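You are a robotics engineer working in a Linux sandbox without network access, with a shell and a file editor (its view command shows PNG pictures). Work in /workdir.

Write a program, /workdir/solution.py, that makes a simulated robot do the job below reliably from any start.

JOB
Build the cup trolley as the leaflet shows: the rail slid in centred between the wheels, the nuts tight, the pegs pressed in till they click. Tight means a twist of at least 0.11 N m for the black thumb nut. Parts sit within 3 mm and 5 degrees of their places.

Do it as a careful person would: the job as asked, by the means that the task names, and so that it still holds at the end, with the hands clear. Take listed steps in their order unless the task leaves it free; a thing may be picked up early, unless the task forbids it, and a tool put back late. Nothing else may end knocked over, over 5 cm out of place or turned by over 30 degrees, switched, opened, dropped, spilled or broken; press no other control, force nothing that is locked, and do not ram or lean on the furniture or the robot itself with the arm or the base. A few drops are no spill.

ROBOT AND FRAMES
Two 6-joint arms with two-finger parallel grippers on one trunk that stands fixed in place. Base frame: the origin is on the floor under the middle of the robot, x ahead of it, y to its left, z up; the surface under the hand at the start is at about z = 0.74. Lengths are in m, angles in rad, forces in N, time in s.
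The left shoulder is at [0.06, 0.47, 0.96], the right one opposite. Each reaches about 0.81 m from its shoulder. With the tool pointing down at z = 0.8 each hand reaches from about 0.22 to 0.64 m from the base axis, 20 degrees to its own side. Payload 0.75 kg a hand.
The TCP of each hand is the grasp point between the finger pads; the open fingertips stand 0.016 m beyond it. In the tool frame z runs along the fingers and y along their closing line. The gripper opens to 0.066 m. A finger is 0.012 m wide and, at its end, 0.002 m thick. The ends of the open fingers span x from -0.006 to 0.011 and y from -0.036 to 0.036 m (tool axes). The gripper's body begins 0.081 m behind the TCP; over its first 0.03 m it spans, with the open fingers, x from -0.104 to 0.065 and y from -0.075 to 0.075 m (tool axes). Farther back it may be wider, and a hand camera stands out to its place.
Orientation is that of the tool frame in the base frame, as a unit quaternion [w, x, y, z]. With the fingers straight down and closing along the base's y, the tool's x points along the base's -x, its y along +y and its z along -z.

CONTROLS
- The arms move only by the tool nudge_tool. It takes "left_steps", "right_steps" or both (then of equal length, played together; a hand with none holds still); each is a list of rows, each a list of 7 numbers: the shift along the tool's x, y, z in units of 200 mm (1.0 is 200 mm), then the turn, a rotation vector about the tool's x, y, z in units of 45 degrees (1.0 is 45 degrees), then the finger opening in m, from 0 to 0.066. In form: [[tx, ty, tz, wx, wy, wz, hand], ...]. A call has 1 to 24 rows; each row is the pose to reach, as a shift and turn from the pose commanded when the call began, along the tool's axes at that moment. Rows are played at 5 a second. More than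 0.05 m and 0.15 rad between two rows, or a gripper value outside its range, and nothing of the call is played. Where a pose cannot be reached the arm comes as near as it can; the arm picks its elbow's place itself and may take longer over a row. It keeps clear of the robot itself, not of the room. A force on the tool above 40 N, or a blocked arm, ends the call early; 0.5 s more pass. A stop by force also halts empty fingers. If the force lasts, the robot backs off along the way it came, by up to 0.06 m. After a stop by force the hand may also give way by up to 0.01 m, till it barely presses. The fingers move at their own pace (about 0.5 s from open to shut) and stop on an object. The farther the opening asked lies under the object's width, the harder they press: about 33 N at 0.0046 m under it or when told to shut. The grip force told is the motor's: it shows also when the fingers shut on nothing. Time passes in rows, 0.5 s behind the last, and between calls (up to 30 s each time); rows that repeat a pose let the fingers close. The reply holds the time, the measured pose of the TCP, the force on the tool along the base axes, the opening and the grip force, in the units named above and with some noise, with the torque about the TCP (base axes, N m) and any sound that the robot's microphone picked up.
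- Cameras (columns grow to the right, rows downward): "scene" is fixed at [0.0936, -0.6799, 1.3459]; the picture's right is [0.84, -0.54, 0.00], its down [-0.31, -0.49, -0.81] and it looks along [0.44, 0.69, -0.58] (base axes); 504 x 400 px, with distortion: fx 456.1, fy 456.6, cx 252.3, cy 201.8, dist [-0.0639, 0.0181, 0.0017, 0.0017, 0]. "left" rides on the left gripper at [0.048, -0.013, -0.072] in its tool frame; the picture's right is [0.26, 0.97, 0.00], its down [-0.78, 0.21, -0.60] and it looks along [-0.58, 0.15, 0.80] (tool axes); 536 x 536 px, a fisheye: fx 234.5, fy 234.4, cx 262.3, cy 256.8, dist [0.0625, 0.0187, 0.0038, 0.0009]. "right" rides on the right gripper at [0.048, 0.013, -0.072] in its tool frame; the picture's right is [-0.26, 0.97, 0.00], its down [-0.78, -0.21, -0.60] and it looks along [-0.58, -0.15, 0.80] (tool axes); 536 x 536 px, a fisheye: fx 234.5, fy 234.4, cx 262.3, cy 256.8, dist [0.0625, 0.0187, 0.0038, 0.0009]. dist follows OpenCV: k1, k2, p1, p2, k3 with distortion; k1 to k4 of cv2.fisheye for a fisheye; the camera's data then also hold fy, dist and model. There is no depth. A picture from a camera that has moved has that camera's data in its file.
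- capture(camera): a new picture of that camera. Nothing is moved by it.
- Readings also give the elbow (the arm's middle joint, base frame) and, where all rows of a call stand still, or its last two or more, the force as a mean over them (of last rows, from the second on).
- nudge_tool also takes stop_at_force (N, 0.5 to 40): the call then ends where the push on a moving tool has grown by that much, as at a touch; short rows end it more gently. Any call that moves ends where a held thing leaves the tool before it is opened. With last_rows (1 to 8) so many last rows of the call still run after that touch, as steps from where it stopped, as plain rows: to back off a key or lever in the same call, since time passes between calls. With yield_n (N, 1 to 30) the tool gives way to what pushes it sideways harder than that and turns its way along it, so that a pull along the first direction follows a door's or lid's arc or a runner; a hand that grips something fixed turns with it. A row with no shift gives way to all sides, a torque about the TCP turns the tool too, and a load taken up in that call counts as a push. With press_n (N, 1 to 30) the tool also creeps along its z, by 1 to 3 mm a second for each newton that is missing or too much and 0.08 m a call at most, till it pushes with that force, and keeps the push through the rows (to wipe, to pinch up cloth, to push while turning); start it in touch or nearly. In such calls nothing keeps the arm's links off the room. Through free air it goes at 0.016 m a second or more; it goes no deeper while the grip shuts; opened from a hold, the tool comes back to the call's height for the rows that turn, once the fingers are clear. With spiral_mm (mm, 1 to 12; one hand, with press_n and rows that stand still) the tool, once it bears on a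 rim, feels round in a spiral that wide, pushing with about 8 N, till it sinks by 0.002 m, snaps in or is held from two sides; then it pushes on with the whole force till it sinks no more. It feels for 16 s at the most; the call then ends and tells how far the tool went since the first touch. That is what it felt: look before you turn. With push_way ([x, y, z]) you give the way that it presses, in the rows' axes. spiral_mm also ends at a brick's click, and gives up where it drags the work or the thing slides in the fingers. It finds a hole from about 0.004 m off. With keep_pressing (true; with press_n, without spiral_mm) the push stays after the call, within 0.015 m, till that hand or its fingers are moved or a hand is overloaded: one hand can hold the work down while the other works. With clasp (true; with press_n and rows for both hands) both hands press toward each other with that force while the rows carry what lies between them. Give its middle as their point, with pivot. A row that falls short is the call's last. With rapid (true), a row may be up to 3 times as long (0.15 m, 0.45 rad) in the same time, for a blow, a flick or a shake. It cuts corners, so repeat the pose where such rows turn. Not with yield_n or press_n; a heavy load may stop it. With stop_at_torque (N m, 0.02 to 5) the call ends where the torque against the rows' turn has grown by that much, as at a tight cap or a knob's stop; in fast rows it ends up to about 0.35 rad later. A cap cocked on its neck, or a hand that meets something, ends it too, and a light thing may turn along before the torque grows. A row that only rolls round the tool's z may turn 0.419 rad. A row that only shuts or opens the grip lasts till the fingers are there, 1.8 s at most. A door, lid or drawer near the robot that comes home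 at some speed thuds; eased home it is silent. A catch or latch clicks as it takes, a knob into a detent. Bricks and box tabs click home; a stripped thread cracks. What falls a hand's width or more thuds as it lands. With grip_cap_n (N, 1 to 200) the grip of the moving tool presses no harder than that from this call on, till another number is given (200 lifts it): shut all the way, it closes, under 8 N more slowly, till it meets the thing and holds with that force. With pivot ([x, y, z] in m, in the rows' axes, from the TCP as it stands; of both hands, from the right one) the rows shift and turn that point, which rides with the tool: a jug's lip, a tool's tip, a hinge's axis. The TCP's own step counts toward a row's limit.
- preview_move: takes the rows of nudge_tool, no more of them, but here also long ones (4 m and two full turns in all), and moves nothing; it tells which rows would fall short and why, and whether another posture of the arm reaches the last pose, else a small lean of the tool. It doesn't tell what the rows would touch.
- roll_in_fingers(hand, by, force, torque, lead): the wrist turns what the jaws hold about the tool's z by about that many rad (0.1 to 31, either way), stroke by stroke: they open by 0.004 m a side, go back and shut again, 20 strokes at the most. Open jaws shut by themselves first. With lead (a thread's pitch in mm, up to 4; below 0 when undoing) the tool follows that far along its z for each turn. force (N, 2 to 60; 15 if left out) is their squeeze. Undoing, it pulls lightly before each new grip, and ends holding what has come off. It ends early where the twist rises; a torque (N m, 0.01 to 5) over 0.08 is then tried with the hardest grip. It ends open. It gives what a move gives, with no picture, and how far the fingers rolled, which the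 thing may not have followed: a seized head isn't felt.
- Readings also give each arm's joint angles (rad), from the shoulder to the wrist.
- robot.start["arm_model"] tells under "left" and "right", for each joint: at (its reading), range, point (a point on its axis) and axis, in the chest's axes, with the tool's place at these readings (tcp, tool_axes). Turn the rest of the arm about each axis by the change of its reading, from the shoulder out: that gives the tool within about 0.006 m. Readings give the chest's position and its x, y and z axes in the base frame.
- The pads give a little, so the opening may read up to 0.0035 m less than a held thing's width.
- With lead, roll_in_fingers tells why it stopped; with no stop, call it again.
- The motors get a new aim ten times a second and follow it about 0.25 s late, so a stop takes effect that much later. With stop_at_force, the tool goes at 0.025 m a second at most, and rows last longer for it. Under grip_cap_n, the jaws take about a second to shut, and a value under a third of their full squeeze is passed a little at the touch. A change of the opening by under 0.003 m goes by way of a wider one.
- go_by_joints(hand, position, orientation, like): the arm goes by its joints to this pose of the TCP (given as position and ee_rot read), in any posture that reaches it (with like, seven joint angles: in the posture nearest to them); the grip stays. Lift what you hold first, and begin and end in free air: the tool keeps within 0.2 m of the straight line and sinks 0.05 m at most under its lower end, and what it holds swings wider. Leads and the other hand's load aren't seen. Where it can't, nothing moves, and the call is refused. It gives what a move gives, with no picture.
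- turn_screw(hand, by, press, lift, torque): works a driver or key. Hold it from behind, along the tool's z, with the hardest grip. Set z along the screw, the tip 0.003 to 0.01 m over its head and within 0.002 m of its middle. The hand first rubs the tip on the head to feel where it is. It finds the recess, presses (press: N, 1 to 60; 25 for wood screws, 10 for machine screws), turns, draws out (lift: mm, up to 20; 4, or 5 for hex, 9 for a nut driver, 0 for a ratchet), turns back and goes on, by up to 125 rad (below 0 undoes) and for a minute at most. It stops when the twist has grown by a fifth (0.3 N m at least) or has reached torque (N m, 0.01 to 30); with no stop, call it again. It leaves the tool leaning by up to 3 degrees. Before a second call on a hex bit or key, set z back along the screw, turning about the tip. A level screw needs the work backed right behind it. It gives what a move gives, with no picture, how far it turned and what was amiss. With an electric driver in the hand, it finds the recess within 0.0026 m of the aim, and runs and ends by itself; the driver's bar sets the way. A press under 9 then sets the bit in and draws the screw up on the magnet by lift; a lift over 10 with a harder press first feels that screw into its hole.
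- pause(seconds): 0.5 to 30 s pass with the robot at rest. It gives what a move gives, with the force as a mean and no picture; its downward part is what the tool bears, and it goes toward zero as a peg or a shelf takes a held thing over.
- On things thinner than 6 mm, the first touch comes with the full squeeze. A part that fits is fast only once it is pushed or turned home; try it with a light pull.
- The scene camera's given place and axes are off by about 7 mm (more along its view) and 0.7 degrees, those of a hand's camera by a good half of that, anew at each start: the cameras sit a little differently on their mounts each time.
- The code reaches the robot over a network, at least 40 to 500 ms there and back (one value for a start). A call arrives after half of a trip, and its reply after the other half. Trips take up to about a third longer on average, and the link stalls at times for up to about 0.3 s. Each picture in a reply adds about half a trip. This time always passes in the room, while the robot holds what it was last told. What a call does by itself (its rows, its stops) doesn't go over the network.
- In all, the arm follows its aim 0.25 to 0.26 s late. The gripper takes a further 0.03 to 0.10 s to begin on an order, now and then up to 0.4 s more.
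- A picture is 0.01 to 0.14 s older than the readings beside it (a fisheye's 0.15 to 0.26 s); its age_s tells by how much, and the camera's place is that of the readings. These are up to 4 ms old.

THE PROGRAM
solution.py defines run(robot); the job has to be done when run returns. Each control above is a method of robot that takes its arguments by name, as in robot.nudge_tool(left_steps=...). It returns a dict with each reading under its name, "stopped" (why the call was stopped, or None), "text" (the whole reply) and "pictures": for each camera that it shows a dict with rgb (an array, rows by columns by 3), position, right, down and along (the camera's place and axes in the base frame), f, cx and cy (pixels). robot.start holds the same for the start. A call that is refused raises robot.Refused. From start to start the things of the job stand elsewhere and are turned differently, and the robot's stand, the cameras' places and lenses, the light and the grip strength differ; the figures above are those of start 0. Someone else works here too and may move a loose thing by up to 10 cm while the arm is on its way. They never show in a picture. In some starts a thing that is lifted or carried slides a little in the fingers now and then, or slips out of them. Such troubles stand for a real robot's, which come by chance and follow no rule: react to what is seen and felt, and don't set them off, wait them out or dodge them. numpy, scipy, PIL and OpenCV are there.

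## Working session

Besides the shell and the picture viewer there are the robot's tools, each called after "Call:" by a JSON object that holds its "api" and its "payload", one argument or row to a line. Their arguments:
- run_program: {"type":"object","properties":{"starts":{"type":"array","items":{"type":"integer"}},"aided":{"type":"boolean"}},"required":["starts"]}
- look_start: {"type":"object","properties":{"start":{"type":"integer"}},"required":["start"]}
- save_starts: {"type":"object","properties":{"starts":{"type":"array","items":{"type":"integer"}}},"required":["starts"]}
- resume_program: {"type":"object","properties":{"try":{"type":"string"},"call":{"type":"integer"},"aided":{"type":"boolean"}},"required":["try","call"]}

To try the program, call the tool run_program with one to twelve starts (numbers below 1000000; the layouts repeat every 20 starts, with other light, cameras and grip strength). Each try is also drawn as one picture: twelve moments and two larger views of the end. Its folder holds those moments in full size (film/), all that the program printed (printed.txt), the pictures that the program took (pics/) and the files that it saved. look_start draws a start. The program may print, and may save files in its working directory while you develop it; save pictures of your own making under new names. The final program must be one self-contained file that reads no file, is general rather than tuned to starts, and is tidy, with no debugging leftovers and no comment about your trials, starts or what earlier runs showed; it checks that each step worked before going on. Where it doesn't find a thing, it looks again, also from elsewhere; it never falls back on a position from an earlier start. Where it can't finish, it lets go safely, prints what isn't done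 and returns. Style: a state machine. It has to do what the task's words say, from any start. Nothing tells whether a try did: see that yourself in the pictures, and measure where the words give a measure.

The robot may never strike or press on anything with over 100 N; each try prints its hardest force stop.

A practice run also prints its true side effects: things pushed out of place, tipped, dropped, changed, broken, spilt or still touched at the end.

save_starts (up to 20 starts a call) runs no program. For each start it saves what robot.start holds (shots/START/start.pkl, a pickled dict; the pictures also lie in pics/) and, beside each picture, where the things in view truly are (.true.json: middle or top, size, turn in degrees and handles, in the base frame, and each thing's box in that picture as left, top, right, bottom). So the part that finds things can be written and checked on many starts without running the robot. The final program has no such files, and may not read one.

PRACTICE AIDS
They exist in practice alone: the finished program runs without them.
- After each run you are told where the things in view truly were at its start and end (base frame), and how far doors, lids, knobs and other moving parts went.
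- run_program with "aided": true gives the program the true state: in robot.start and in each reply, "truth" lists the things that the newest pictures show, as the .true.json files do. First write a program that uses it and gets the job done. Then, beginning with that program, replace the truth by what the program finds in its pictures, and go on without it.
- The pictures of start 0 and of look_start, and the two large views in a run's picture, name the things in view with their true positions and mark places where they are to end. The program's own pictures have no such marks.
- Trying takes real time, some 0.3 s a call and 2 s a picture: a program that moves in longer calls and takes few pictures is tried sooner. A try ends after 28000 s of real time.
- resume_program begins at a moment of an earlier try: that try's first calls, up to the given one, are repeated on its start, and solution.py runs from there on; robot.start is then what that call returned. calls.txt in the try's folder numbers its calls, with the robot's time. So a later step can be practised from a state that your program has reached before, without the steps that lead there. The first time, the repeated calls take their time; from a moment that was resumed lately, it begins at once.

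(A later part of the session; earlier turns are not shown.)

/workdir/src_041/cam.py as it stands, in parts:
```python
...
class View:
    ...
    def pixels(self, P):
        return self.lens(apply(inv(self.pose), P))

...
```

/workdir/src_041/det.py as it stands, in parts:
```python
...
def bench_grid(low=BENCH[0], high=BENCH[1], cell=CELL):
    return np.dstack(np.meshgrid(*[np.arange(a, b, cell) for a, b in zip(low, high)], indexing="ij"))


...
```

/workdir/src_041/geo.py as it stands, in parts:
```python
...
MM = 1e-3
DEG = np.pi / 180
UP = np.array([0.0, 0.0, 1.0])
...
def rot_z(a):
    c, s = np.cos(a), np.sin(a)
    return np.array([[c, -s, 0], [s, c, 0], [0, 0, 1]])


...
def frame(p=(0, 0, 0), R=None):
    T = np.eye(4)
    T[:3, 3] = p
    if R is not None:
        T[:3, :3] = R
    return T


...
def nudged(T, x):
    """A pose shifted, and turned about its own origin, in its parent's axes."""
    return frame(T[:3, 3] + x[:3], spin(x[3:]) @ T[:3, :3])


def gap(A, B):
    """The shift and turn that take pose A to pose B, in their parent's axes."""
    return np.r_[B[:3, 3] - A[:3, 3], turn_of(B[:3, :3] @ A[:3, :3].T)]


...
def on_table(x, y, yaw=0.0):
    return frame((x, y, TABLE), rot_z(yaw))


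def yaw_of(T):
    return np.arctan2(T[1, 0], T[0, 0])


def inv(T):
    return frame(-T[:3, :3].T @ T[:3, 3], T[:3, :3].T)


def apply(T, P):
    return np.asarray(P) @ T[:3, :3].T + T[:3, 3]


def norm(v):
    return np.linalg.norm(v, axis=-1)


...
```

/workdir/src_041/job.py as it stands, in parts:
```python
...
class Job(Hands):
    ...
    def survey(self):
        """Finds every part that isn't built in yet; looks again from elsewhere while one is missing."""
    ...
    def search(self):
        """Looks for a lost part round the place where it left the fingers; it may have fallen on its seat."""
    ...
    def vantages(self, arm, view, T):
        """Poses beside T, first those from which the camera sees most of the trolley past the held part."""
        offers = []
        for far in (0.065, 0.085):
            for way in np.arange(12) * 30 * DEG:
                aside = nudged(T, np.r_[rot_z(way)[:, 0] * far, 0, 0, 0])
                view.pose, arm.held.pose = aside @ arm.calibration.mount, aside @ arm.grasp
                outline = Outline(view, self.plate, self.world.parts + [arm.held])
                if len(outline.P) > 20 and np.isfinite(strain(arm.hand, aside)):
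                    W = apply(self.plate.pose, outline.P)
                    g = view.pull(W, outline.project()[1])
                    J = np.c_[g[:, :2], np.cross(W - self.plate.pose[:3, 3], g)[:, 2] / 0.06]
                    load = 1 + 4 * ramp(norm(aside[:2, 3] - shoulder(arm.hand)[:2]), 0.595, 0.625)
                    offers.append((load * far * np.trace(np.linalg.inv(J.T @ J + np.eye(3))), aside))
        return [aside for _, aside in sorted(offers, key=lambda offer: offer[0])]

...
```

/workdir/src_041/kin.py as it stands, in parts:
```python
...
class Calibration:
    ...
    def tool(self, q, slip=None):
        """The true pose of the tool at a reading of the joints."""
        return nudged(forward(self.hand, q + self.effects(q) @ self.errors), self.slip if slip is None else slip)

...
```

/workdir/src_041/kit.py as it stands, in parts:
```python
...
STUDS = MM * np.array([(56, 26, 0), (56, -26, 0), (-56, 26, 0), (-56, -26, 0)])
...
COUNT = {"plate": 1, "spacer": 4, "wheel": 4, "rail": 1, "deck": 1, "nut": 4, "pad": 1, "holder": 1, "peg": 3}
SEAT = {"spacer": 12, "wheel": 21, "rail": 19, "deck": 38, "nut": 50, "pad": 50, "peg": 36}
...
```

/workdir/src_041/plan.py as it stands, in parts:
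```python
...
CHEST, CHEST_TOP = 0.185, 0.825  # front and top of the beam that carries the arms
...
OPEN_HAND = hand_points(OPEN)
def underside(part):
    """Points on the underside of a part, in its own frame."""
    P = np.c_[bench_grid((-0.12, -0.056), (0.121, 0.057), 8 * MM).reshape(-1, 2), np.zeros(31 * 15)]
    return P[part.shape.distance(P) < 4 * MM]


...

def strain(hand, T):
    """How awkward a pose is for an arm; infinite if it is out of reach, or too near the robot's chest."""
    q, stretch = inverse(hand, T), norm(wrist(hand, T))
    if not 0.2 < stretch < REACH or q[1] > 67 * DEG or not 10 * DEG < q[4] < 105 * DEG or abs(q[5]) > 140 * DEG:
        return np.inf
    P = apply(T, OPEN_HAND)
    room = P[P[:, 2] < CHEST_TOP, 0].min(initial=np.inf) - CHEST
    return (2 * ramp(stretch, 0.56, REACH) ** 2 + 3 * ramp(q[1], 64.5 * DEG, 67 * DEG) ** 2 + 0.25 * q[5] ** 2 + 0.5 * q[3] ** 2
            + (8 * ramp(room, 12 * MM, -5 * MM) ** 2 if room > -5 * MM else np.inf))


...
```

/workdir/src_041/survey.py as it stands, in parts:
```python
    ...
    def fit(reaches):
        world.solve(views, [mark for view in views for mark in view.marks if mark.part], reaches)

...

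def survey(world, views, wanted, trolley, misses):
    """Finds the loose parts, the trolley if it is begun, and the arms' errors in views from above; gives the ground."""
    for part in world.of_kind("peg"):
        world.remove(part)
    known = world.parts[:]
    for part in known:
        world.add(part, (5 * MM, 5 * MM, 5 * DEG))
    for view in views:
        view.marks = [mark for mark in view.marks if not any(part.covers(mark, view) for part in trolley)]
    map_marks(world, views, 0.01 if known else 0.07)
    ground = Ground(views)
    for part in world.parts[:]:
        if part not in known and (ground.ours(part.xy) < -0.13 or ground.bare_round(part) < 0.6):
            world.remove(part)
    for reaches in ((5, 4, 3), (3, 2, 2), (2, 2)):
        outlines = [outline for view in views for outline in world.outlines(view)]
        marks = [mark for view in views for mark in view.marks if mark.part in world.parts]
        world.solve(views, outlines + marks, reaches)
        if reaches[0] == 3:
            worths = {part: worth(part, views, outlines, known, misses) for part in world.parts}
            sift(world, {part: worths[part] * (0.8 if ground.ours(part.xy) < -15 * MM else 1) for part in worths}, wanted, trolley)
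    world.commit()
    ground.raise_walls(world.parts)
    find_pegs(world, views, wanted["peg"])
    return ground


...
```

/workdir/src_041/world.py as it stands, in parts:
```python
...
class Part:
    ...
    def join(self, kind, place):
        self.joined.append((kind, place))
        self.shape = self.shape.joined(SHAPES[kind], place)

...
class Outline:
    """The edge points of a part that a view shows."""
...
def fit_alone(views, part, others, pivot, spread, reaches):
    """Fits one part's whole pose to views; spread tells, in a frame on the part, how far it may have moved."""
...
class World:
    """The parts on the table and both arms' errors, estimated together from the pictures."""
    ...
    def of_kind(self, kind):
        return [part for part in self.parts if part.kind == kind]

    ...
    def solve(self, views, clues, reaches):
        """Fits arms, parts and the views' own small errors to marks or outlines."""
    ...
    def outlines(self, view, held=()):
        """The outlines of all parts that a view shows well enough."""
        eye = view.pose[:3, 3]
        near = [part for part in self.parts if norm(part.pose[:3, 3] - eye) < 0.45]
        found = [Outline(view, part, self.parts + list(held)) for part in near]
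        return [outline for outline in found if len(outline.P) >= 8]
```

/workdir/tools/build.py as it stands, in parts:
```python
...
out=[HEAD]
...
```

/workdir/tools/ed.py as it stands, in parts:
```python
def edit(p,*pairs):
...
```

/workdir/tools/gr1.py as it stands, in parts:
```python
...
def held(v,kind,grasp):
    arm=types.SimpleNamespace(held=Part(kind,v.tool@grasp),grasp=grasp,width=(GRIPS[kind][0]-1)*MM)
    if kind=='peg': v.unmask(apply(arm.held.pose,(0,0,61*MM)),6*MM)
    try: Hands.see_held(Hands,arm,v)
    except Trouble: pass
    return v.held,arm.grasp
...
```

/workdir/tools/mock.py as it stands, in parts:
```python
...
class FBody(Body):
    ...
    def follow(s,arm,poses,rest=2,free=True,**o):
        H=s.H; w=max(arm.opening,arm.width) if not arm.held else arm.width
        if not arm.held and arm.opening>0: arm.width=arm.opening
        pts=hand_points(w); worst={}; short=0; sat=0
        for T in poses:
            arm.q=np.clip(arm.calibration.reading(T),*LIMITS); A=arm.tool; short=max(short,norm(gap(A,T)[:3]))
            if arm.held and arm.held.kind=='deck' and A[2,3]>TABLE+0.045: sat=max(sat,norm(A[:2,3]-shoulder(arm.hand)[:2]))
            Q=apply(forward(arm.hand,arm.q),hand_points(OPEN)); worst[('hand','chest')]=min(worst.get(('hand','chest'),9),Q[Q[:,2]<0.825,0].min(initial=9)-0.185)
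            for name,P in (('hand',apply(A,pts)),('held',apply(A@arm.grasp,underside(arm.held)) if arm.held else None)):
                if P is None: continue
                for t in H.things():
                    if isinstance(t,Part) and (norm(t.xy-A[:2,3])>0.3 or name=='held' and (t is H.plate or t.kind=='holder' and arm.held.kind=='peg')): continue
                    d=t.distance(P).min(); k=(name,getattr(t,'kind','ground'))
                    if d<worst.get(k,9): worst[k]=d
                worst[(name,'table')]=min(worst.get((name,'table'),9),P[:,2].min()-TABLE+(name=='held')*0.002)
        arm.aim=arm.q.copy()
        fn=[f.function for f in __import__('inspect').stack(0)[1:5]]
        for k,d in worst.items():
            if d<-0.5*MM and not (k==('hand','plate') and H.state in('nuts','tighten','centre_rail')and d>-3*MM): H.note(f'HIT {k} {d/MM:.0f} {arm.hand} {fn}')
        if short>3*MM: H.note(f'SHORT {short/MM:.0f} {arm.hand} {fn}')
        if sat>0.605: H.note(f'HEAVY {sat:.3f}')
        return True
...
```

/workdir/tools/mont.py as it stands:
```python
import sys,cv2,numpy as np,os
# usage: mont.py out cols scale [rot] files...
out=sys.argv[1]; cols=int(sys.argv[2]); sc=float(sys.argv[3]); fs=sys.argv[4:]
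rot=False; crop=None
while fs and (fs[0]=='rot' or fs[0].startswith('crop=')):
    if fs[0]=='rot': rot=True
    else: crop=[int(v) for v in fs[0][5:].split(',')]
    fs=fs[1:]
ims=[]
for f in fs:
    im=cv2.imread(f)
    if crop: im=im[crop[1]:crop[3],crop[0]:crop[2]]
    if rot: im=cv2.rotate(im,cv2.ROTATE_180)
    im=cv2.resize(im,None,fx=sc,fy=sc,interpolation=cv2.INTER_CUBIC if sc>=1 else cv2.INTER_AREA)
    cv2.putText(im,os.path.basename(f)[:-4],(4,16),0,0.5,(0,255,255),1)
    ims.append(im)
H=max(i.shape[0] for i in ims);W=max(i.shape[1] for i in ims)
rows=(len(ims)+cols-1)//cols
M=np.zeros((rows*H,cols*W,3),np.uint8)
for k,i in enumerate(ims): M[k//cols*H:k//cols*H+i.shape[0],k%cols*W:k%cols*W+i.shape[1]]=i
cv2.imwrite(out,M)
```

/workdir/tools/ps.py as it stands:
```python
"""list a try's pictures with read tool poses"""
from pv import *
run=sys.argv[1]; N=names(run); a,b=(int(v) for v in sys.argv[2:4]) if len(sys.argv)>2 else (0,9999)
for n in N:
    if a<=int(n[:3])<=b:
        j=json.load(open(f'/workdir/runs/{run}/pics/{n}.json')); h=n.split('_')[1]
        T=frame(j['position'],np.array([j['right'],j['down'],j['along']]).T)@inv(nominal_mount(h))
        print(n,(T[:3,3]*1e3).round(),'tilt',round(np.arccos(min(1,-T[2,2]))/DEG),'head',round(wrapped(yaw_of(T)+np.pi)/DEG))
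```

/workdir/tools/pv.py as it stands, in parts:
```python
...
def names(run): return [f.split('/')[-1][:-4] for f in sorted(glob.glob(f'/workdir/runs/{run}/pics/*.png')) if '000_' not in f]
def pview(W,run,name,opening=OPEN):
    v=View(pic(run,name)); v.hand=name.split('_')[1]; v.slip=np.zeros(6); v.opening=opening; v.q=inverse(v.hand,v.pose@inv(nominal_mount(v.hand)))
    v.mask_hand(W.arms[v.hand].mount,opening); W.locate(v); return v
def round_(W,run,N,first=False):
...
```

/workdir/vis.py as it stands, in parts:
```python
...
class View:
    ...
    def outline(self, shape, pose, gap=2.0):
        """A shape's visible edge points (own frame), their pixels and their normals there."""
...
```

View /workdir/v/end042.png

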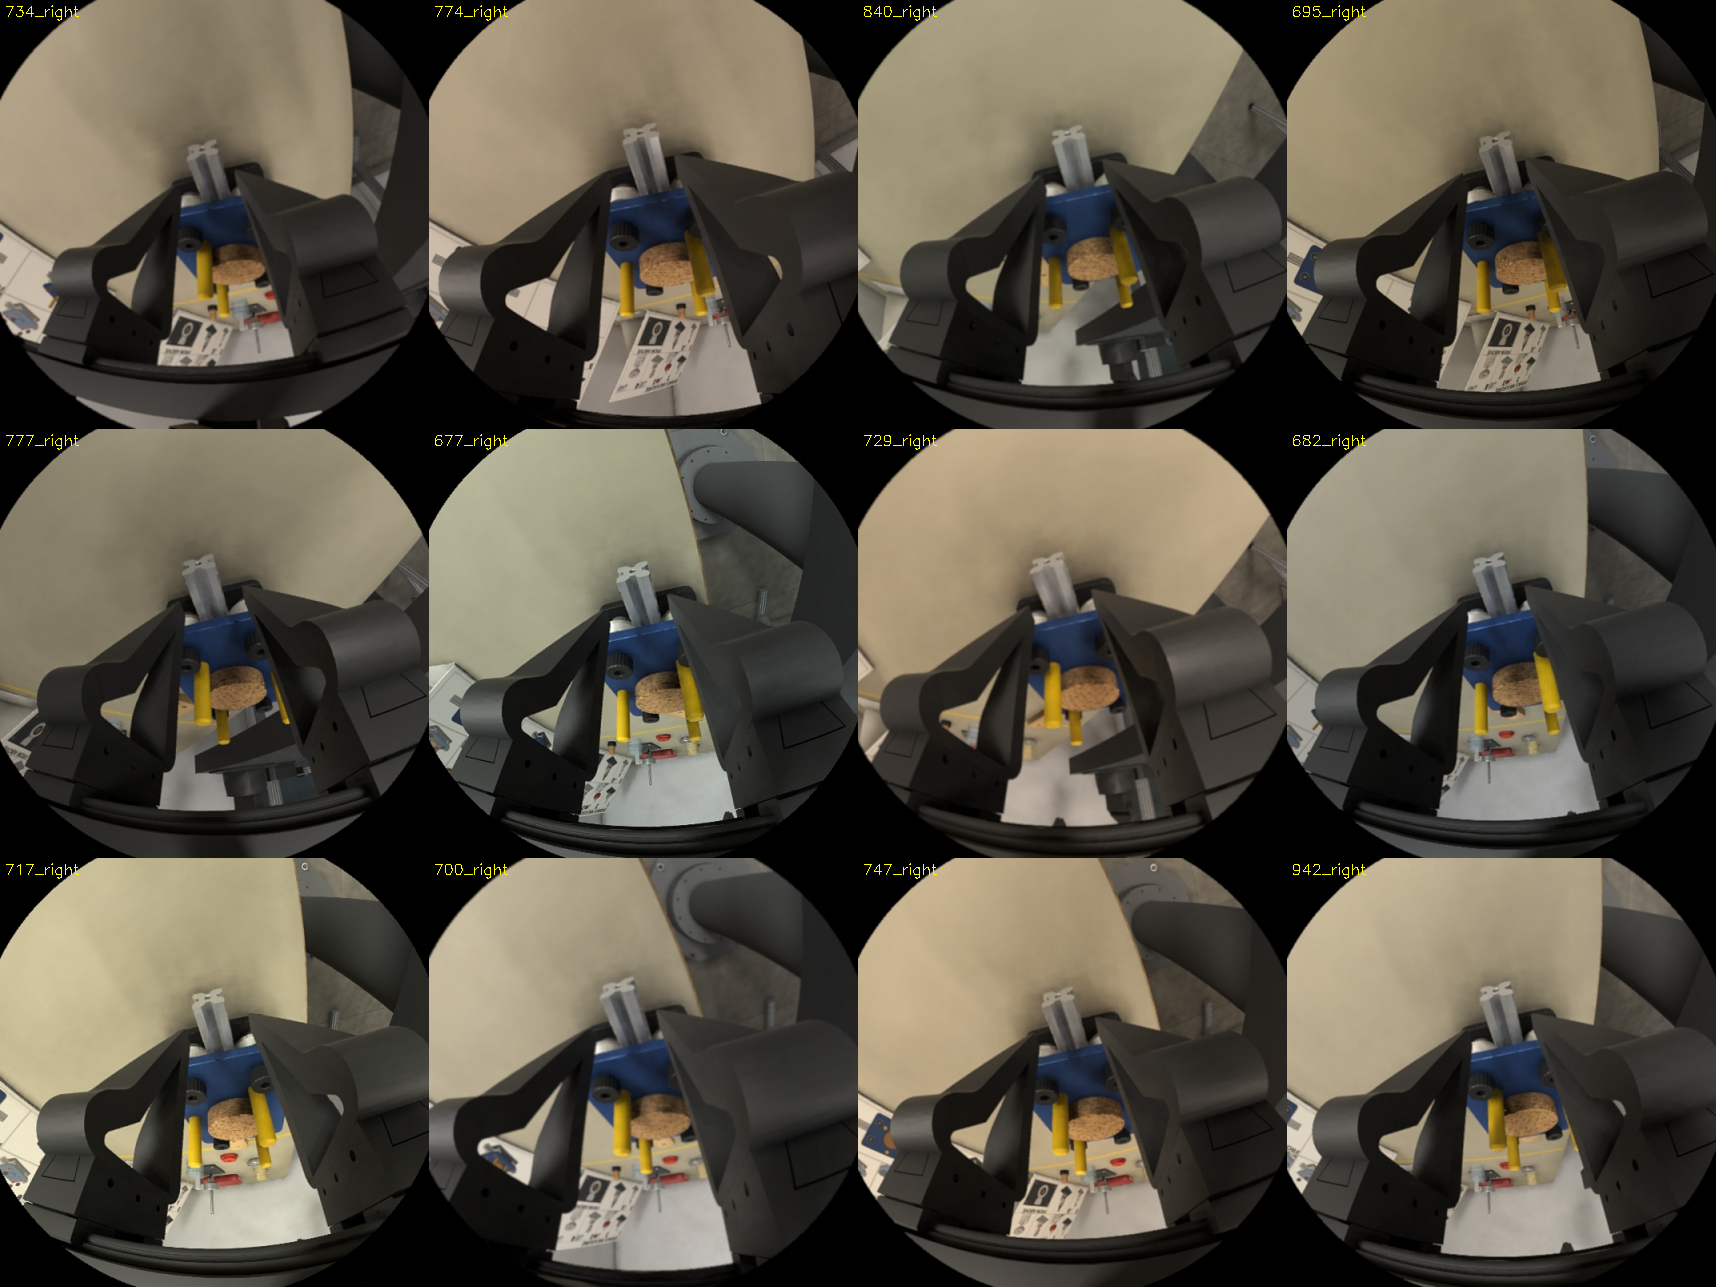

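```bash
cd /workdir; export PYTHONPATH=$PYTHONPATH:/workdir/tools OMP_NUM_THREADS=1 OPENBLAS_NUM_THREADS=1; python3 tools/ps.py 042_start187 330 440; cat tools/pv.py
```

```text
330_left [274.  85. 827.] tilt 3 head 79
337_left [273.  85. 810.] tilt 3 head 96
346_left [273.  87. 815.] tilt 3 head 96
354_left [272.  87. 814.] tilt 3 head 96
360_left [271.  86. 812.] tilt 3 head 96
369_left [271.  87. 812.] tilt 3 head 96
375_left [270.  88. 812.] tilt 3 head 96
394_left [263.  84. 811.] tilt 2 head 95
400_right [ 289. -336.  970.] tilt 6 head 77
402_right [ 377. -335.  969.] tilt 6 head 4
404_right [ 525. -291.  970.] tilt 9 head 20
406_right [502. -97. 975.] tilt 20 head 4
408_right [363. -67. 961.] tilt 8 head 52
412_left [362.  66. 959.] tilt 7 head -58
414_left [501.  92. 973.] tilt 18 head -10
416_left [524. 289. 972.] tilt 7 head -26
418_left [376. 327. 971.] tilt 3 head -10
420_left [288. 328. 974.] tilt 3 head -83
426_left [269.  89. 834.] tilt 3 head 96
432_right [ 290. -336.  971.] tilt 6 head 77
434_right [ 378. -334.  969.] tilt 6 head 4
436_right [ 523. -291.  971.] tilt 8 head 20
438_right [501. -97. 974.] tilt 20 head 3
440_right [362. -69. 960.] tilt 8 head 52
"""views from a try's pics folder"""
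from dbg import *
import glob,json
def pic(run,name):
    j=json.load(open(f'/workdir/runs/{run}/pics/{name}.json')); j['rgb']=cv2.imread(f'/workdir/runs/{run}/pics/{name}.png')[...,::-1]; return j
def names(run): return [f.split('/')[-1][:-4] for f in sorted(glob.glob(f'/workdir/runs/{run}/pics/*.png')) if '000_' not in f]
def pview(W,run,name,opening=OPEN):
    v=View(pic(run,name)); v.hand=name.split('_')[1]; v.slip=np.zeros(6); v.opening=opening; v.q=inverse(v.hand,v.pose@inv(nominal_mount(v.hand)))
    v.mask_hand(W.arms[v.hand].mount,opening); W.locate(v); return v
def round_(W,run,N,first=False):
    views=[]
    for hand,order in (('right',1),('left',-1)):
        seen=[pview(W,run,n) for n in N if hand in n]
        if first: W.arms[hand].mount=fit_mount(seen,nominal_mount(hand))
        views+=seen[::-order]
    for view in views:
        view.mask_hand(W.arms[view.hand].mount,OPEN); W.locate(view); view.colours,plan=colours(view),Plan(view)
        view.marks=[Mark(view,kind,*f) for kind in LOOKS for f in plan.find(kind,LIKELY)]
    return views
def show(W,kinds=None): print([(p.kind,(p.xy*1e3).round().astype(int).tolist(),round(float(getattr(p,'worth',0)),2)) for p in W.parts if not kinds or p.kind in kinds])
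```

```bash
cd /workdir; export PYTHONPATH=$PYTHONPATH:/workdir/tools OMP_NUM_THREADS=1 OPENBLAS_NUM_THREADS=1; P=runs/042_start187/pics; python3 tools/mont.py v/t187.png 4 0.8 $P/369_left.png $P/375_left.png $P/394_left.png $P/408_right.png $P/412_left.png $P/426_left.png $P/457_left.png $P/552_left.png; sed -n 325,365p runs/042_start187/calls.txt | tr '\n' ';'; (time timeout 500 python3 tools/rep.py 042_start187 565) 2>&1 | tail -42
```

```text
325 638.7 s nudge_tool;326 638.8 s capture;327 640.5 s nudge_tool;328 641.5 s nudge_tool;329 645.1 s nudge_tool;330 646.1 s nudge_tool;331 649.8 s nudge_tool;332 649.9 s capture;333 651.6 s nudge_tool;334 653.0 s nudge_tool;335 654.3 s nudge_tool;336 655.3 s nudge_tool;337 656.9 s nudge_tool;338 657.6 s nudge_tool;339 658.4 s nudge_tool;340 659.1 s nudge_tool;341 659.9 s nudge_tool;342 660.8 s nudge_tool;343 661.6 s nudge_tool;344 662.4 s nudge_tool;345 663.1 s nudge_tool;346 663.9 s nudge_tool;347 664.6 s nudge_tool;348 666.1 s nudge_tool;349 669.8 s nudge_tool;350 669.9 s capture;351 671.6 s nudge_tool;352 673.8 s nudge_tool;353 679.3 s nudge_tool;354 680.8 s nudge_tool;355 685.2 s nudge_tool;356 685.2 s capture;357 688.9 s nudge_tool;358 688.9 s capture;359 691.7 s nudge_tool;360 691.8 s capture;361 694.6 s nudge_tool;362 694.7 s capture;363 698.7 s nudge_tool;364 698.8 s capture;365 702.6 s nudge_tool;== survey 0
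   peg 0.99
   peg 0.99
   peg 0.93
== set_plate 30
== clear 30
 take spacer [357.2  81.1] left spacer cost 0.0
  L 033_left miss [0.2 3.6 1.9] tool [358.7  81.1 798.8] slip [-0.6 -0.5 -0.5] [('spacer', 0.91, array([357.5,  80.6]))]
   at [-0.  0. -0.]
  L 047_left miss [ 1.8 -0.2  0.6] tool [445.6 258.5 797.5] slip [ 0.1 -0.4 -0.3] [('spacer', 0.93, array([438.9, 260.5]))]
== set_plate 47
== clear 47
 take spacer [343.4 -52.7] right spacer cost 0.0
  L 051_right miss [ 0.7  1.  -0.6] tool [345.  -49.5 796.7] slip [ 0.2 -0.2  0.1] [('spacer', 0.9, array([345.7, -51.4]))]
   at [-0. -0. -0.]
OUT OF STEP right [ 485.7 -274.3  795.2] ['061_right', '064_right', '075_right']
left [ 1.9 -2.4  0.1 -0.2  0.3 -0.4] [ 1.3  0.   0.1 -3.1  0.9 -3.  -0.1  0. ]
right [-2.  -3.5 -0.3  0.1  0.1 -0.4] [-2.6 -0.3 -0.1  6.6  1.2 -5.4  0.3 -0.7]

real	1m0.869s
user	1m0.082s
sys	0m0.629s
```

View /workdir/v/t187.png

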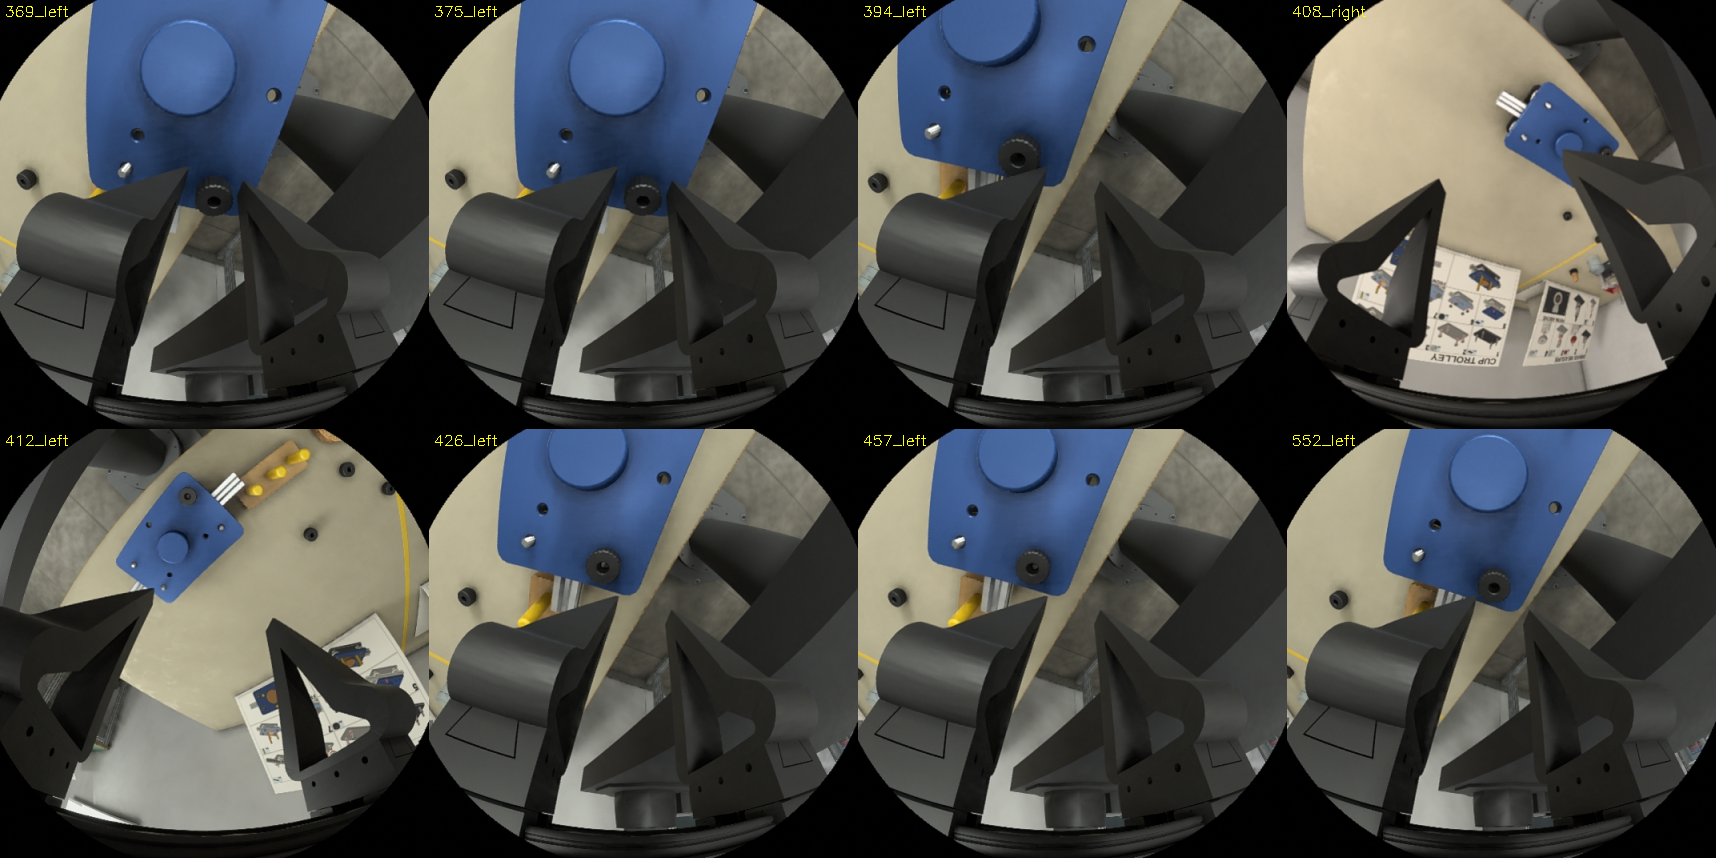

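```bash
cd /workdir; export PYTHONPATH=$PYTHONPATH:/workdir/tools OMP_NUM_THREADS=1 OPENBLAS_NUM_THREADS=1; python3 tools/ps.py 042_start188 270 440; echo; python3 tools/ps.py 042_start195 30 140; echo; python3 tools/ps.py 038_start155 30 130
```

```text
270_right [ 431. -251.  777.] tilt 3 head 121
272_right [ 387. -174.  776.] tilt 4 head 121
276_right [ 377. -154.  775.] tilt 6 head 121
281_right [ 401. -199.  809.] tilt 8 head 121
289_right [ 381. -162.  809.] tilt 8 head 121
293_left [563. 131. 808.] tilt 16 head -9
299_left [565. 132. 770.] tilt 15 head -9
302_left [539. 149. 817.] tilt 15 head -9
306_left [252. -70. 841.] tilt 17 head -75
313_left [537. 121. 815.] tilt 19 head -75
316_right [ 279. -338.  968.] tilt 3 head 79
318_right [ 368. -337.  967.] tilt 3 head 6
321_right [ 516. -297.  966.] tilt 5 head 22
323_right [ 496. -104.  969.] tilt 16 head 6
325_right [358. -76. 957.] tilt 4 head 54
328_left [353.  71. 960.] tilt 5 head -53
330_left [494. 104. 968.] tilt 12 head -6
332_left [515. 290. 975.] tilt 5 head -22
334_left [363. 331. 971.] tilt 3 head -4
336_left [272. 329. 971.] tilt 3 head -77
341_right [ 381. -163.  811.] tilt 8 head 122
345_left [537. 125. 812.] tilt 17 head -39
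349_left [537. 125. 771.] tilt 17 head -38
351_left [537. 125. 818.] tilt 17 head -39
353_left [369. -12. 840.] tilt 16 head -44
356_left [337. -68. 834.] tilt 16 head -44
361_left [337. -68. 809.] tilt 16 head -44
364_left [337. -68. 852.] tilt 16 head -44
367_right [ 395. -345.  797.] tilt 3 head 20
373_right [286. -43. 824.] tilt 3 head -152
381_right [285. -43. 805.] tilt 3 head -135
390_right [285. -46. 809.] tilt 3 head -135
399_right [285. -46. 809.] tilt 3 head -135
406_right [283. -47. 807.] tilt 3 head -135
411_right [284. -46. 808.] tilt 3 head -135
422_right [283. -48. 807.] tilt 3 head -135

030_left [281. 329. 971.] tilt 0 head -78
034_right [304.  -1. 795.] tilt 0 head 59
045_right [ 443. -234.  795.] tilt 0 head 29
048_right [ 496. -123.  799.] tilt 1 head 42
058_right [ 384. -356.  799.] tilt 1 head 11
061_right [371. -54. 798.] tilt 1 head 52
070_right [ 320. -154.  798.] tilt 0 head 53
073_right [498.   8. 799.] tilt 18 head 44
084_right [ 399. -297.  801.] tilt 19 head 30
086_right [ 572. -132.  809.] tilt 18 head 24
090_right [ 573. -131.  773.] tilt 19 head 24
094_right [ 504. -117.  812.] tilt 19 head 35
099_right [ 280. -326.  969.] tilt 1 head 77
102_right [ 369. -327.  968.] tilt 0 head 4
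104_right [ 519. -285.  967.] tilt 5 head 21
106_right [496. -94. 968.] tilt 15 head 5
109_right [356. -65. 959.] tilt 6 head 53
112_left [358.  79. 958.] tilt 2 head -54
115_left [497. 109. 966.] tilt 13 head -6
117_left [515. 296. 968.] tilt 3 head -22
119_left [366. 335. 972.] tilt 2 head -6
121_left [275. 335. 971.] tilt 2 head -79
125_right [ 532. -123.  835.] tilt 10 head 76
128_right [ 532. -122.  798.] tilt 10 head 76
133_right [401. -69. 838.] tilt 9 head 130
136_right [ 551. -435.  795.] tilt 1 head 2

030_left [279. 329. 969.] tilt 0 head -77
034_right [304.  -2. 797.] tilt 1 head 59
046_right [ 426. -272.  799.] tilt 1 head 29
049_right [ 495. -120.  795.] tilt 1 head 34
060_right [ 384. -354.  798.] tilt 1 head 18
063_right [372. -51. 797.] tilt 1 head 51
074_right [ 320. -153.  799.] tilt 1 head 51
076_right [498.  10. 803.] tilt 26 head 50
087_right [ 477. -276.  803.] tilt 26 head 19
090_right [ 572. -127.  815.] tilt 18 head 23
095_right [ 573. -131.  772.] tilt 19 head 23
100_right [ 504. -115.  812.] tilt 19 head 35
105_right [ 280. -327.  972.] tilt 1 head 77
107_right [ 369. -325.  970.] tilt 0 head 4
109_right [ 517. -282.  970.] tilt 6 head 21
112_right [498. -97. 969.] tilt 15 head 5
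114_right [355. -65. 958.] tilt 6 head 53
118_left [358.  78. 957.] tilt 2 head -54
120_left [497. 108. 967.] tilt 13 head -6
122_left [517. 293. 969.] tilt 3 head -22
124_left [364. 335. 973.] tilt 2 head -5
127_left [275. 335. 973.] tilt 2 head -79
```

```bash
cd /workdir; export PYTHONPATH=$PYTHONPATH:/workdir/tools OMP_NUM_THREADS=1 OPENBLAS_NUM_THREADS=1; P=runs/042_start188/pics; Q=runs/042_start195/pics; python3 tools/mont.py v/t188.png 4 0.8 $P/299_left.png $P/302_left.png $P/306_left.png $P/313_left.png $P/328_left.png $Q/086_right.png $Q/090_right.png $Q/094_right.png; sed -n 260,290p runs/042_start188/calls.txt | tr '\n' ';'; echo; sed -n 72,92p runs/042_start195/calls.txt | tr '\n' ';'
```

```text
260 586.6 s nudge_tool;261 586.8 s capture;262 589.0 s nudge_tool;263 591.5 s nudge_tool;264 591.7 s capture;265 598.4 s nudge_tool;266 599.7 s nudge_tool;267 599.9 s capture;268 602.8 s nudge_tool;269 608.8 s nudge_tool;270 609.9 s nudge_tool;271 612.5 s nudge_tool;272 613.9 s nudge_tool;273 616.0 s nudge_tool;274 616.1 s capture;275 621.0 s nudge_tool;276 625.5 s nudge_tool;277 625.6 s capture;278 629.5 s nudge_tool;279 629.6 s capture;280 632.7 s nudge_tool;281 632.9 s capture;282 635.9 s nudge_tool;283 636.0 s capture;284 640.2 s nudge_tool;285 640.4 s capture;286 644.5 s nudge_tool;287 648.4 s nudge_tool;288 648.6 s capture;289 652.5 s nudge_tool;290 652.7 s capture;
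72 194.4 s nudge_tool;73 195.8 s nudge_tool;74 198.1 s nudge_tool;75 198.5 s capture;76 200.3 s nudge_tool;77 202.8 s nudge_tool;78 206.7 s nudge_tool;79 207.1 s capture;80 211.2 s nudge_tool;81 211.6 s capture;82 214.8 s nudge_tool;83 215.2 s capture;84 218.5 s nudge_tool;85 218.9 s capture;86 222.8 s nudge_tool;87 223.2 s capture;88 227.5 s nudge_tool;89 231.5 s nudge_tool;90 231.9 s capture;91 236.4 s nudge_tool;92 236.8 s capture;
```

View /workdir/v/t188.png

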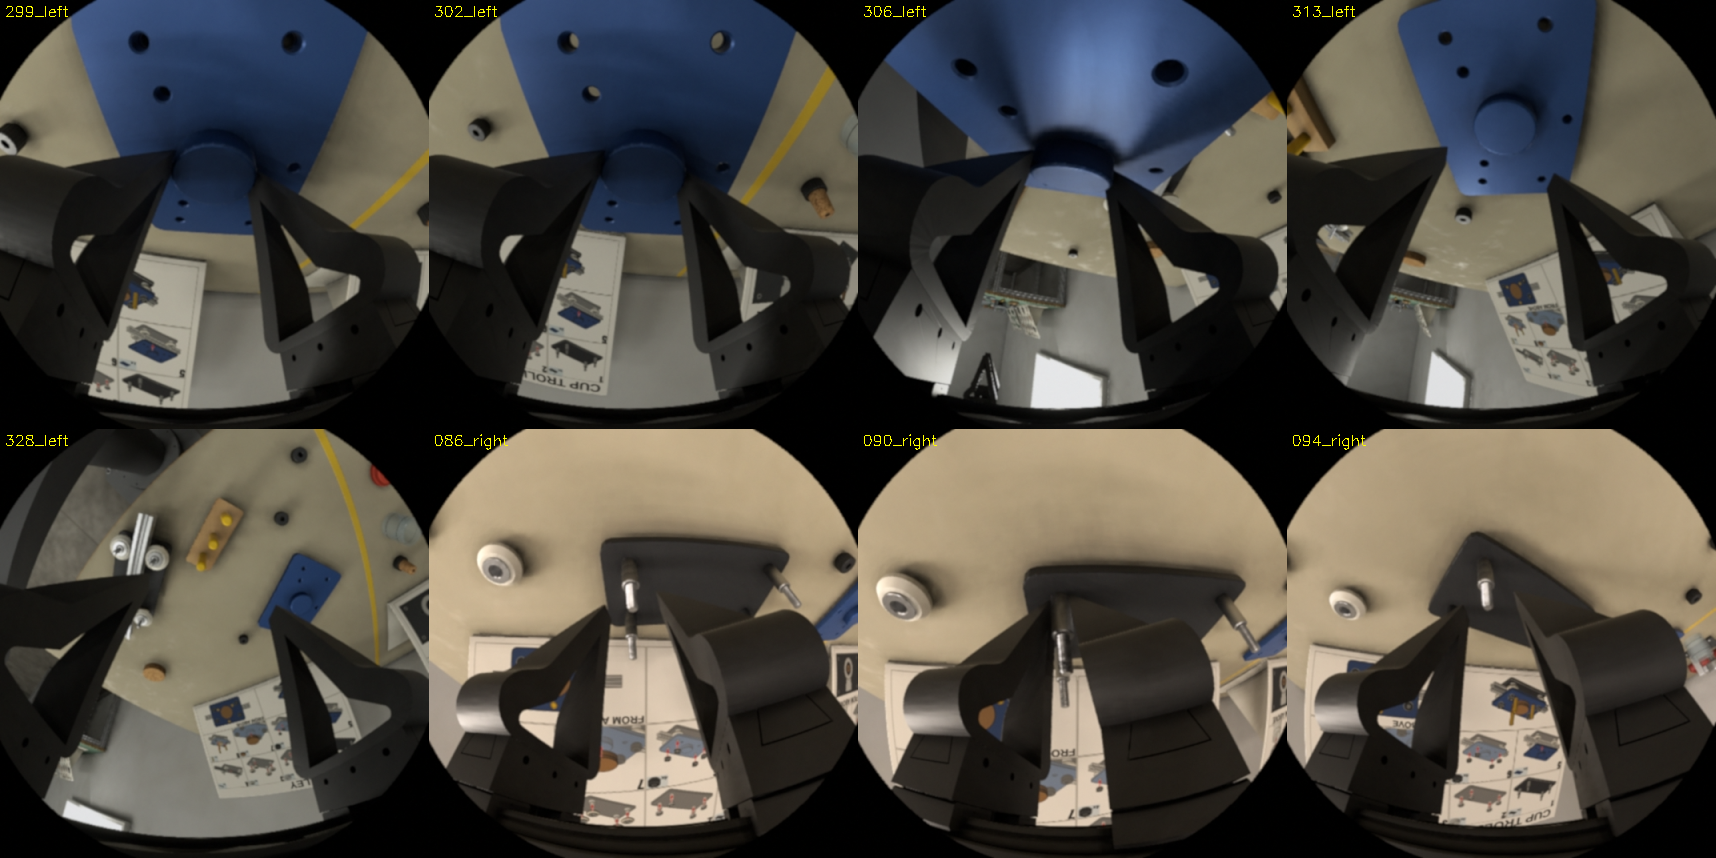

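```bash
cd /workdir; export PYTHONPATH=$PYTHONPATH:/workdir/tools OMP_NUM_THREADS=1 OPENBLAS_NUM_THREADS=1; cat > /tmp/c1.py <<'E'
from pv import *
run='042_start188'; W=World(); views=round_(W,run,names(run)[:10],True); G=survey(W,views,COUNT,[],[])
pickle.dump((W,G),open('/tmp/188.pkl','wb'))
d=W.of_kind('deck')[0]
v=pview(W,run,'299_left',0.039); W.solve([v],W.outlines(v),(9,7,5,4,3,2)); g=inv(v.tool)@d.pose
v=pview(W,run,'306_left',0.039); P=apply(v.tool@g,underside(d))
print('tool',v.tool[:3,3]*1e3,'deck nearest corner',P[P[:,0].argmin()]*1e3)
im=np.clip(v.rgb*1.8,0,255).astype(np.uint8).copy()
for z,c in ((0.825,(255,0,0)),(0.76,(0,255,0))):
    for p in v.pixels(np.array([(0.185,y,z) for y in np.arange(-0.4,0.2,0.01)])): cv2.circle(im,tuple(int(x) for x in p),1,c,-1)
cv2.imwrite('v/c188.png',cv2.resize(im,None,fx=1.5,fy=1.5)[...,::-1])
E
python3 /tmp/c1.py; cat > /tmp/c2.py <<'E'
import numpy as np
D={159:((348,62,-103),(348,62),(348,61),(348,62),[(360,22),(376,92),(308,71)]),165:((369,22,-113),(369,22),(369,23),(370,22),[(364,63),(337,-2)]),
188:((322,-79,-65),(322,-80),(322,-79),(322,-79),[(288,-56),(319,-120),(359,-62)]),185:((364,21,-111),(364,22),(364,21),(365,21),[(402,6),(358,61),(332,-5)]),
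199:((322,37,127),(322,37),(323,37),(322,37),[(360,21),(318,78),(290,13)]),191:((310,33,-97),(310,33),(310,33),(310,34),[(293,71),(285,0),(350,28)]),
195:((361,-28,122),(360,-28),(361,-29),(361,-28),[(326,-50),(397,-47),(359,12)]),180:((323,47,-89),(324,47),(323,47),(323,46),[(364,47),(302,82),(304,10)]),
181:((336,30,85),(336,30),(336,30),(336,31),[(319,67),(312,-4),(377,27)]),182:((314,26,-101),(314,26),(315,26),(315,25),[(328,-13),(342,56),(275,34)]),
184:((337,-44,-104),(337,-44),(337,-44),(337,-44),[(348,-84),(366,-15),(297,-34)]),187:((329,33,92),(329,33),(329,33),(329,32),[(288,31),(348,69),(350,-2)])}
H=np.array([(0,41),(35.5,-20.5),(-35.5,-20.5)]); H=np.r_[H,-H]
for s,(p,r,d,c,pegs) in D.items():
    a=np.radians(p[2]); R=np.array([[np.cos(a),-np.sin(a)],[np.sin(a),np.cos(a)]]); o=np.array(p[:2])
    print(s,'rail/deck/pad',[round(float(np.linalg.norm(x-o)),1) for x in (r,d,c)],'pegs',[round(float(np.linalg.norm(H@R.T+d-np.array(g),axis=1).min()),1) for g in pegs])
E
python3 /tmp/c2.py
```

```text
   peg 0.92
   peg 0.87
   peg 0.85
tool [253.5 -75.1 840.7] deck nearest corner [176.6 -34.8 810.3]
159 rail/deck/pad [0.0, 1.0, 0.0] pegs [0.2, 1.0, 0.8]
165 rail/deck/pad [0.0, 1.0, 1.0] pegs [0.7, 0.8]
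188 rail/deck/pad [1.0, 0.0, 0.0] pegs [0.7, 0.6, 0.4]
185 rail/deck/pad [1.0, 0.0, 1.0] pegs [0.4, 0.6, 0.2]
199 rail/deck/pad [0.0, 1.0, 0.0] pegs [0.7, 0.3, 0.7]
191 rail/deck/pad [0.0, 0.0, 1.0] pegs [1.0, 0.4, 0.7]
195 rail/deck/pad [1.0, 1.0, 0.0] pegs [0.8, 1.3, 0.6]
180 rail/deck/pad [1.0, 0.0, 1.0] pegs [0.7, 0.2, 1.4]
181 rail/deck/pad [0.0, 0.0, 1.0] pegs [0.4, 0.6, 0.6]
182 rail/deck/pad [0.0, 1.0, 1.4] pegs [0.4, 0.9, 0.3]
184 rail/deck/pad [0.0, 0.0, 0.0] pegs [0.7, 0.7, 0.2]
187 rail/deck/pad [0.0, 0.0, 1.0] pegs [0.6, 0.3, 0.8]
```

View /workdir/v/c188.png

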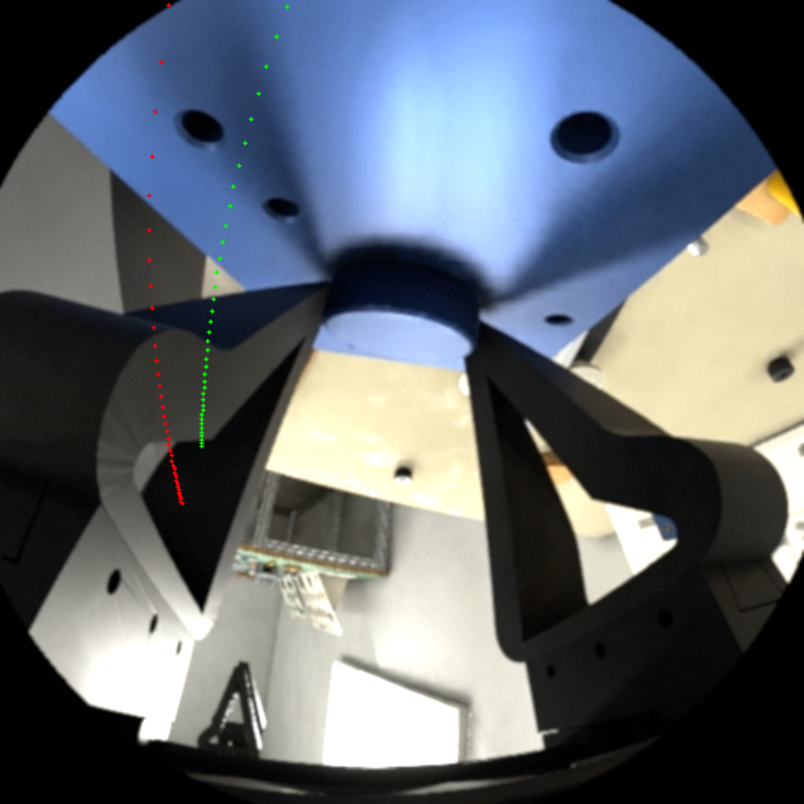

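```bash
cd /workdir; export PYTHONPATH=$PYTHONPATH:/workdir/tools OMP_NUM_THREADS=1 OPENBLAS_NUM_THREADS=1; cat > /tmp/e2.py <<'E'
from ed import edit
edit('src/survey.py',
('''def survey(world, views, wanted, trolley, misses):''','''def track_down(views, trolley):
    """Finds the trolley by its outline, in case it was pushed; nearer places are tried first."""
    start, fits = trolley.pose, []
    views = sorted(views, key=lambda view: -len(Outline(view, trolley).P))[:3]
    places = sorted(bench_grid((-0.096, -0.096), (0.1, 0.1), 0.024).reshape(-1, 2), key=norm)
    for shift in [None] + [shift for shift in places if norm(shift) < 0.11]:
        if shift is not None:
            trolley.pose = nudged(start, np.r_[shift, 0, 0, 0, 0])
            trolley.pose = Outline(views[0], trolley).search(12 * MM, 30 * DEG)[1]
        support = fit_alone(views, trolley, [], trolley.pose, (3 * MM, 3 * MM, 1e-5, 1e-5, 1e-5, 3 * DEG), (5, 4, 3, 2))
        print(f"   trolley {support:.2f}", gap(start, trolley.pose)[[0, 1, 5]] / (MM, MM, DEG))  # dev
        fits.append((support + 0.1 * (shift is None), trolley.pose))
        if support > 0.65:
            break
    trolley.pose = max(fits, key=lambda fit: fit[0])[1]


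def survey(world, views, wanted, trolley, misses):'''),
('''    known = world.parts[:]
''','''    for part in trolley:
        track_down(views, part)
    known = world.parts[:]
'''))
edit('src/plan.py',
('''def strain(hand, T):''','''def chest_room(P):
    """How far points stay before the robot's chest, unless they lie above it."""
    return P[P[:, 2] < CHEST_TOP, 0].min(initial=np.inf) - CHEST


def strain(hand, T):'''),
('''    P = apply(T, OPEN_HAND)
    room = P[P[:, 2] < CHEST_TOP, 0].min(initial=np.inf) - CHEST
''','''    room = chest_room(apply(T, OPEN_HAND))
'''))
edit('src/job.py',
('''                if len(outline.P) > 20 and np.isfinite(strain(arm.hand, aside)):
''','''                room = chest_room(apply(arm.held.pose, underside(arm.held)))
                if len(outline.P) > 20 and room > 12 * MM and np.isfinite(strain(arm.hand, aside)):
'''))
edit('tools/mock.py',("                if P is None: continue\n","                if P is None: continue\n                if name=='held': worst[('held','chest')]=min(worst.get(('held','chest'),9),chest_room(P))\n"))
E
python3 /tmp/e2.py; cat > /tmp/c3.py <<'E'
from pv import *
import time,io,contextlib
def trolley(W,what):
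    p=W.of_kind('plate')[0]
    for kind,n in what:
        for k in range(n): p.join(kind,frame((STUDS[k] if kind in('spacer','wheel','nut') else np.zeros(3))+SEAT[kind]*MM*UP))
    return p
run,a,x,y,yaw=sys.argv[1],*[float(v) for v in sys.argv[2:6]]; what=eval(sys.argv[6]); N=names(run)
W=World(); G=survey(W,round_(W,run,N[:10],True),COUNT,[],[])
views=round_(W,run,[n for n in N if int(n[:3])>=a][:10]); p=trolley(W,what); p.pose=on_table(x*MM,y*MM,yaw*DEG); track_down(views,p); T=p.pose
print('found',p.xy*1e3,yaw_of(T)/DEG); rng=np.random.default_rng(1)
for r,t in ((0,0),(0.003,2),(0.012,5),(0.03,12),(0.06,-20),(0.095,25)):
    p.pose=nudged(T,np.r_[rot_z(rng.uniform(0,7))[:,0]*r,0,0,t*DEG]); t0=time.time(); out=io.StringIO()
    with contextlib.redirect_stdout(out): track_down(views,p)
    s=sorted(float(l.split()[1]) for l in out.getvalue().splitlines())
    print(r,t,'miss',gap(T,p.pose)[[0,1,5]]/(MM,MM,DEG),'tries',len(s),'best',s[-3:],'%.0f s'%(time.time()-t0),flush=True)
E
(python3 /tmp/c3.py 042_start187 400 303 40 100 "[('spacer',4),('wheel',4),('rail',1),('deck',1)]" > /tmp/o187.txt 2>&1 &); python3 /tmp/c3.py 042_start188 316 335 -75 118 "[('spacer',4),('wheel',4),('rail',1)]"; sleep 15; cat /tmp/o187.txt
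```

```text
   peg 0.92
   peg 0.87
   peg 0.85
   trolley 0.47 [ 1.4 -0.4 -0.5]
   trolley 0.70 [ 4.1 -0.5  1.2]
found [339.1 -75.5] 119.17067478827197
0 0 miss [-0.1  0.1  0.1] tries 1 best [0.7] 0 s
0.003 2 miss [-0.2  0.2  0.1] tries 2 best [0.56, 0.7] 1 s
0.012 5 miss [-0.1  0.1  0.3] tries 2 best [0.33, 0.74] 1 s
0.03 12 miss [-0.1 -0.   0.3] tries 5 best [0.27, 0.29, 0.73] 2 s
0.06 -20 miss [-0.2  0.4  0. ] tries 20 best [0.34, 0.46, 0.74] 10 s
0.095 25 miss [-0.1  0.1  0.1] tries 54 best [0.4, 0.53, 0.74] 26 s
   peg 0.99
   peg 0.99
   peg 0.93
   trolley 0.20 [0.2 0.4 0.2]
   trolley 0.26 [ 12.   -2.3 -19. ]
   trolley 0.23 [ 5.7 28.3 -8.7]
   trolley 0.80 [27.5 -8.9 -2.3]
found [330.5  31.1] 97.71505214941511
0 0 miss [-0. -0. -0.] tries 1 best [0.8] 0 s
0.003 2 miss [0.5 0.2 0.6] tries 1 best [0.76] 0 s
0.012 5 miss [-0.1 -0.1 -0. ] tries 2 best [0.21, 0.8] 1 s
0.03 12 miss [-0.1 -0.1 -0. ] tries 5 best [0.2, 0.24, 0.8] 2 s
0.06 -20 miss [ 0. -0.  0.] tries 20 best [0.34, 0.44, 0.8] 10 s
0.095 25 miss [0.6 0.7 0.5] tries 54 best [0.27, 0.64, 0.69] 28 s
```

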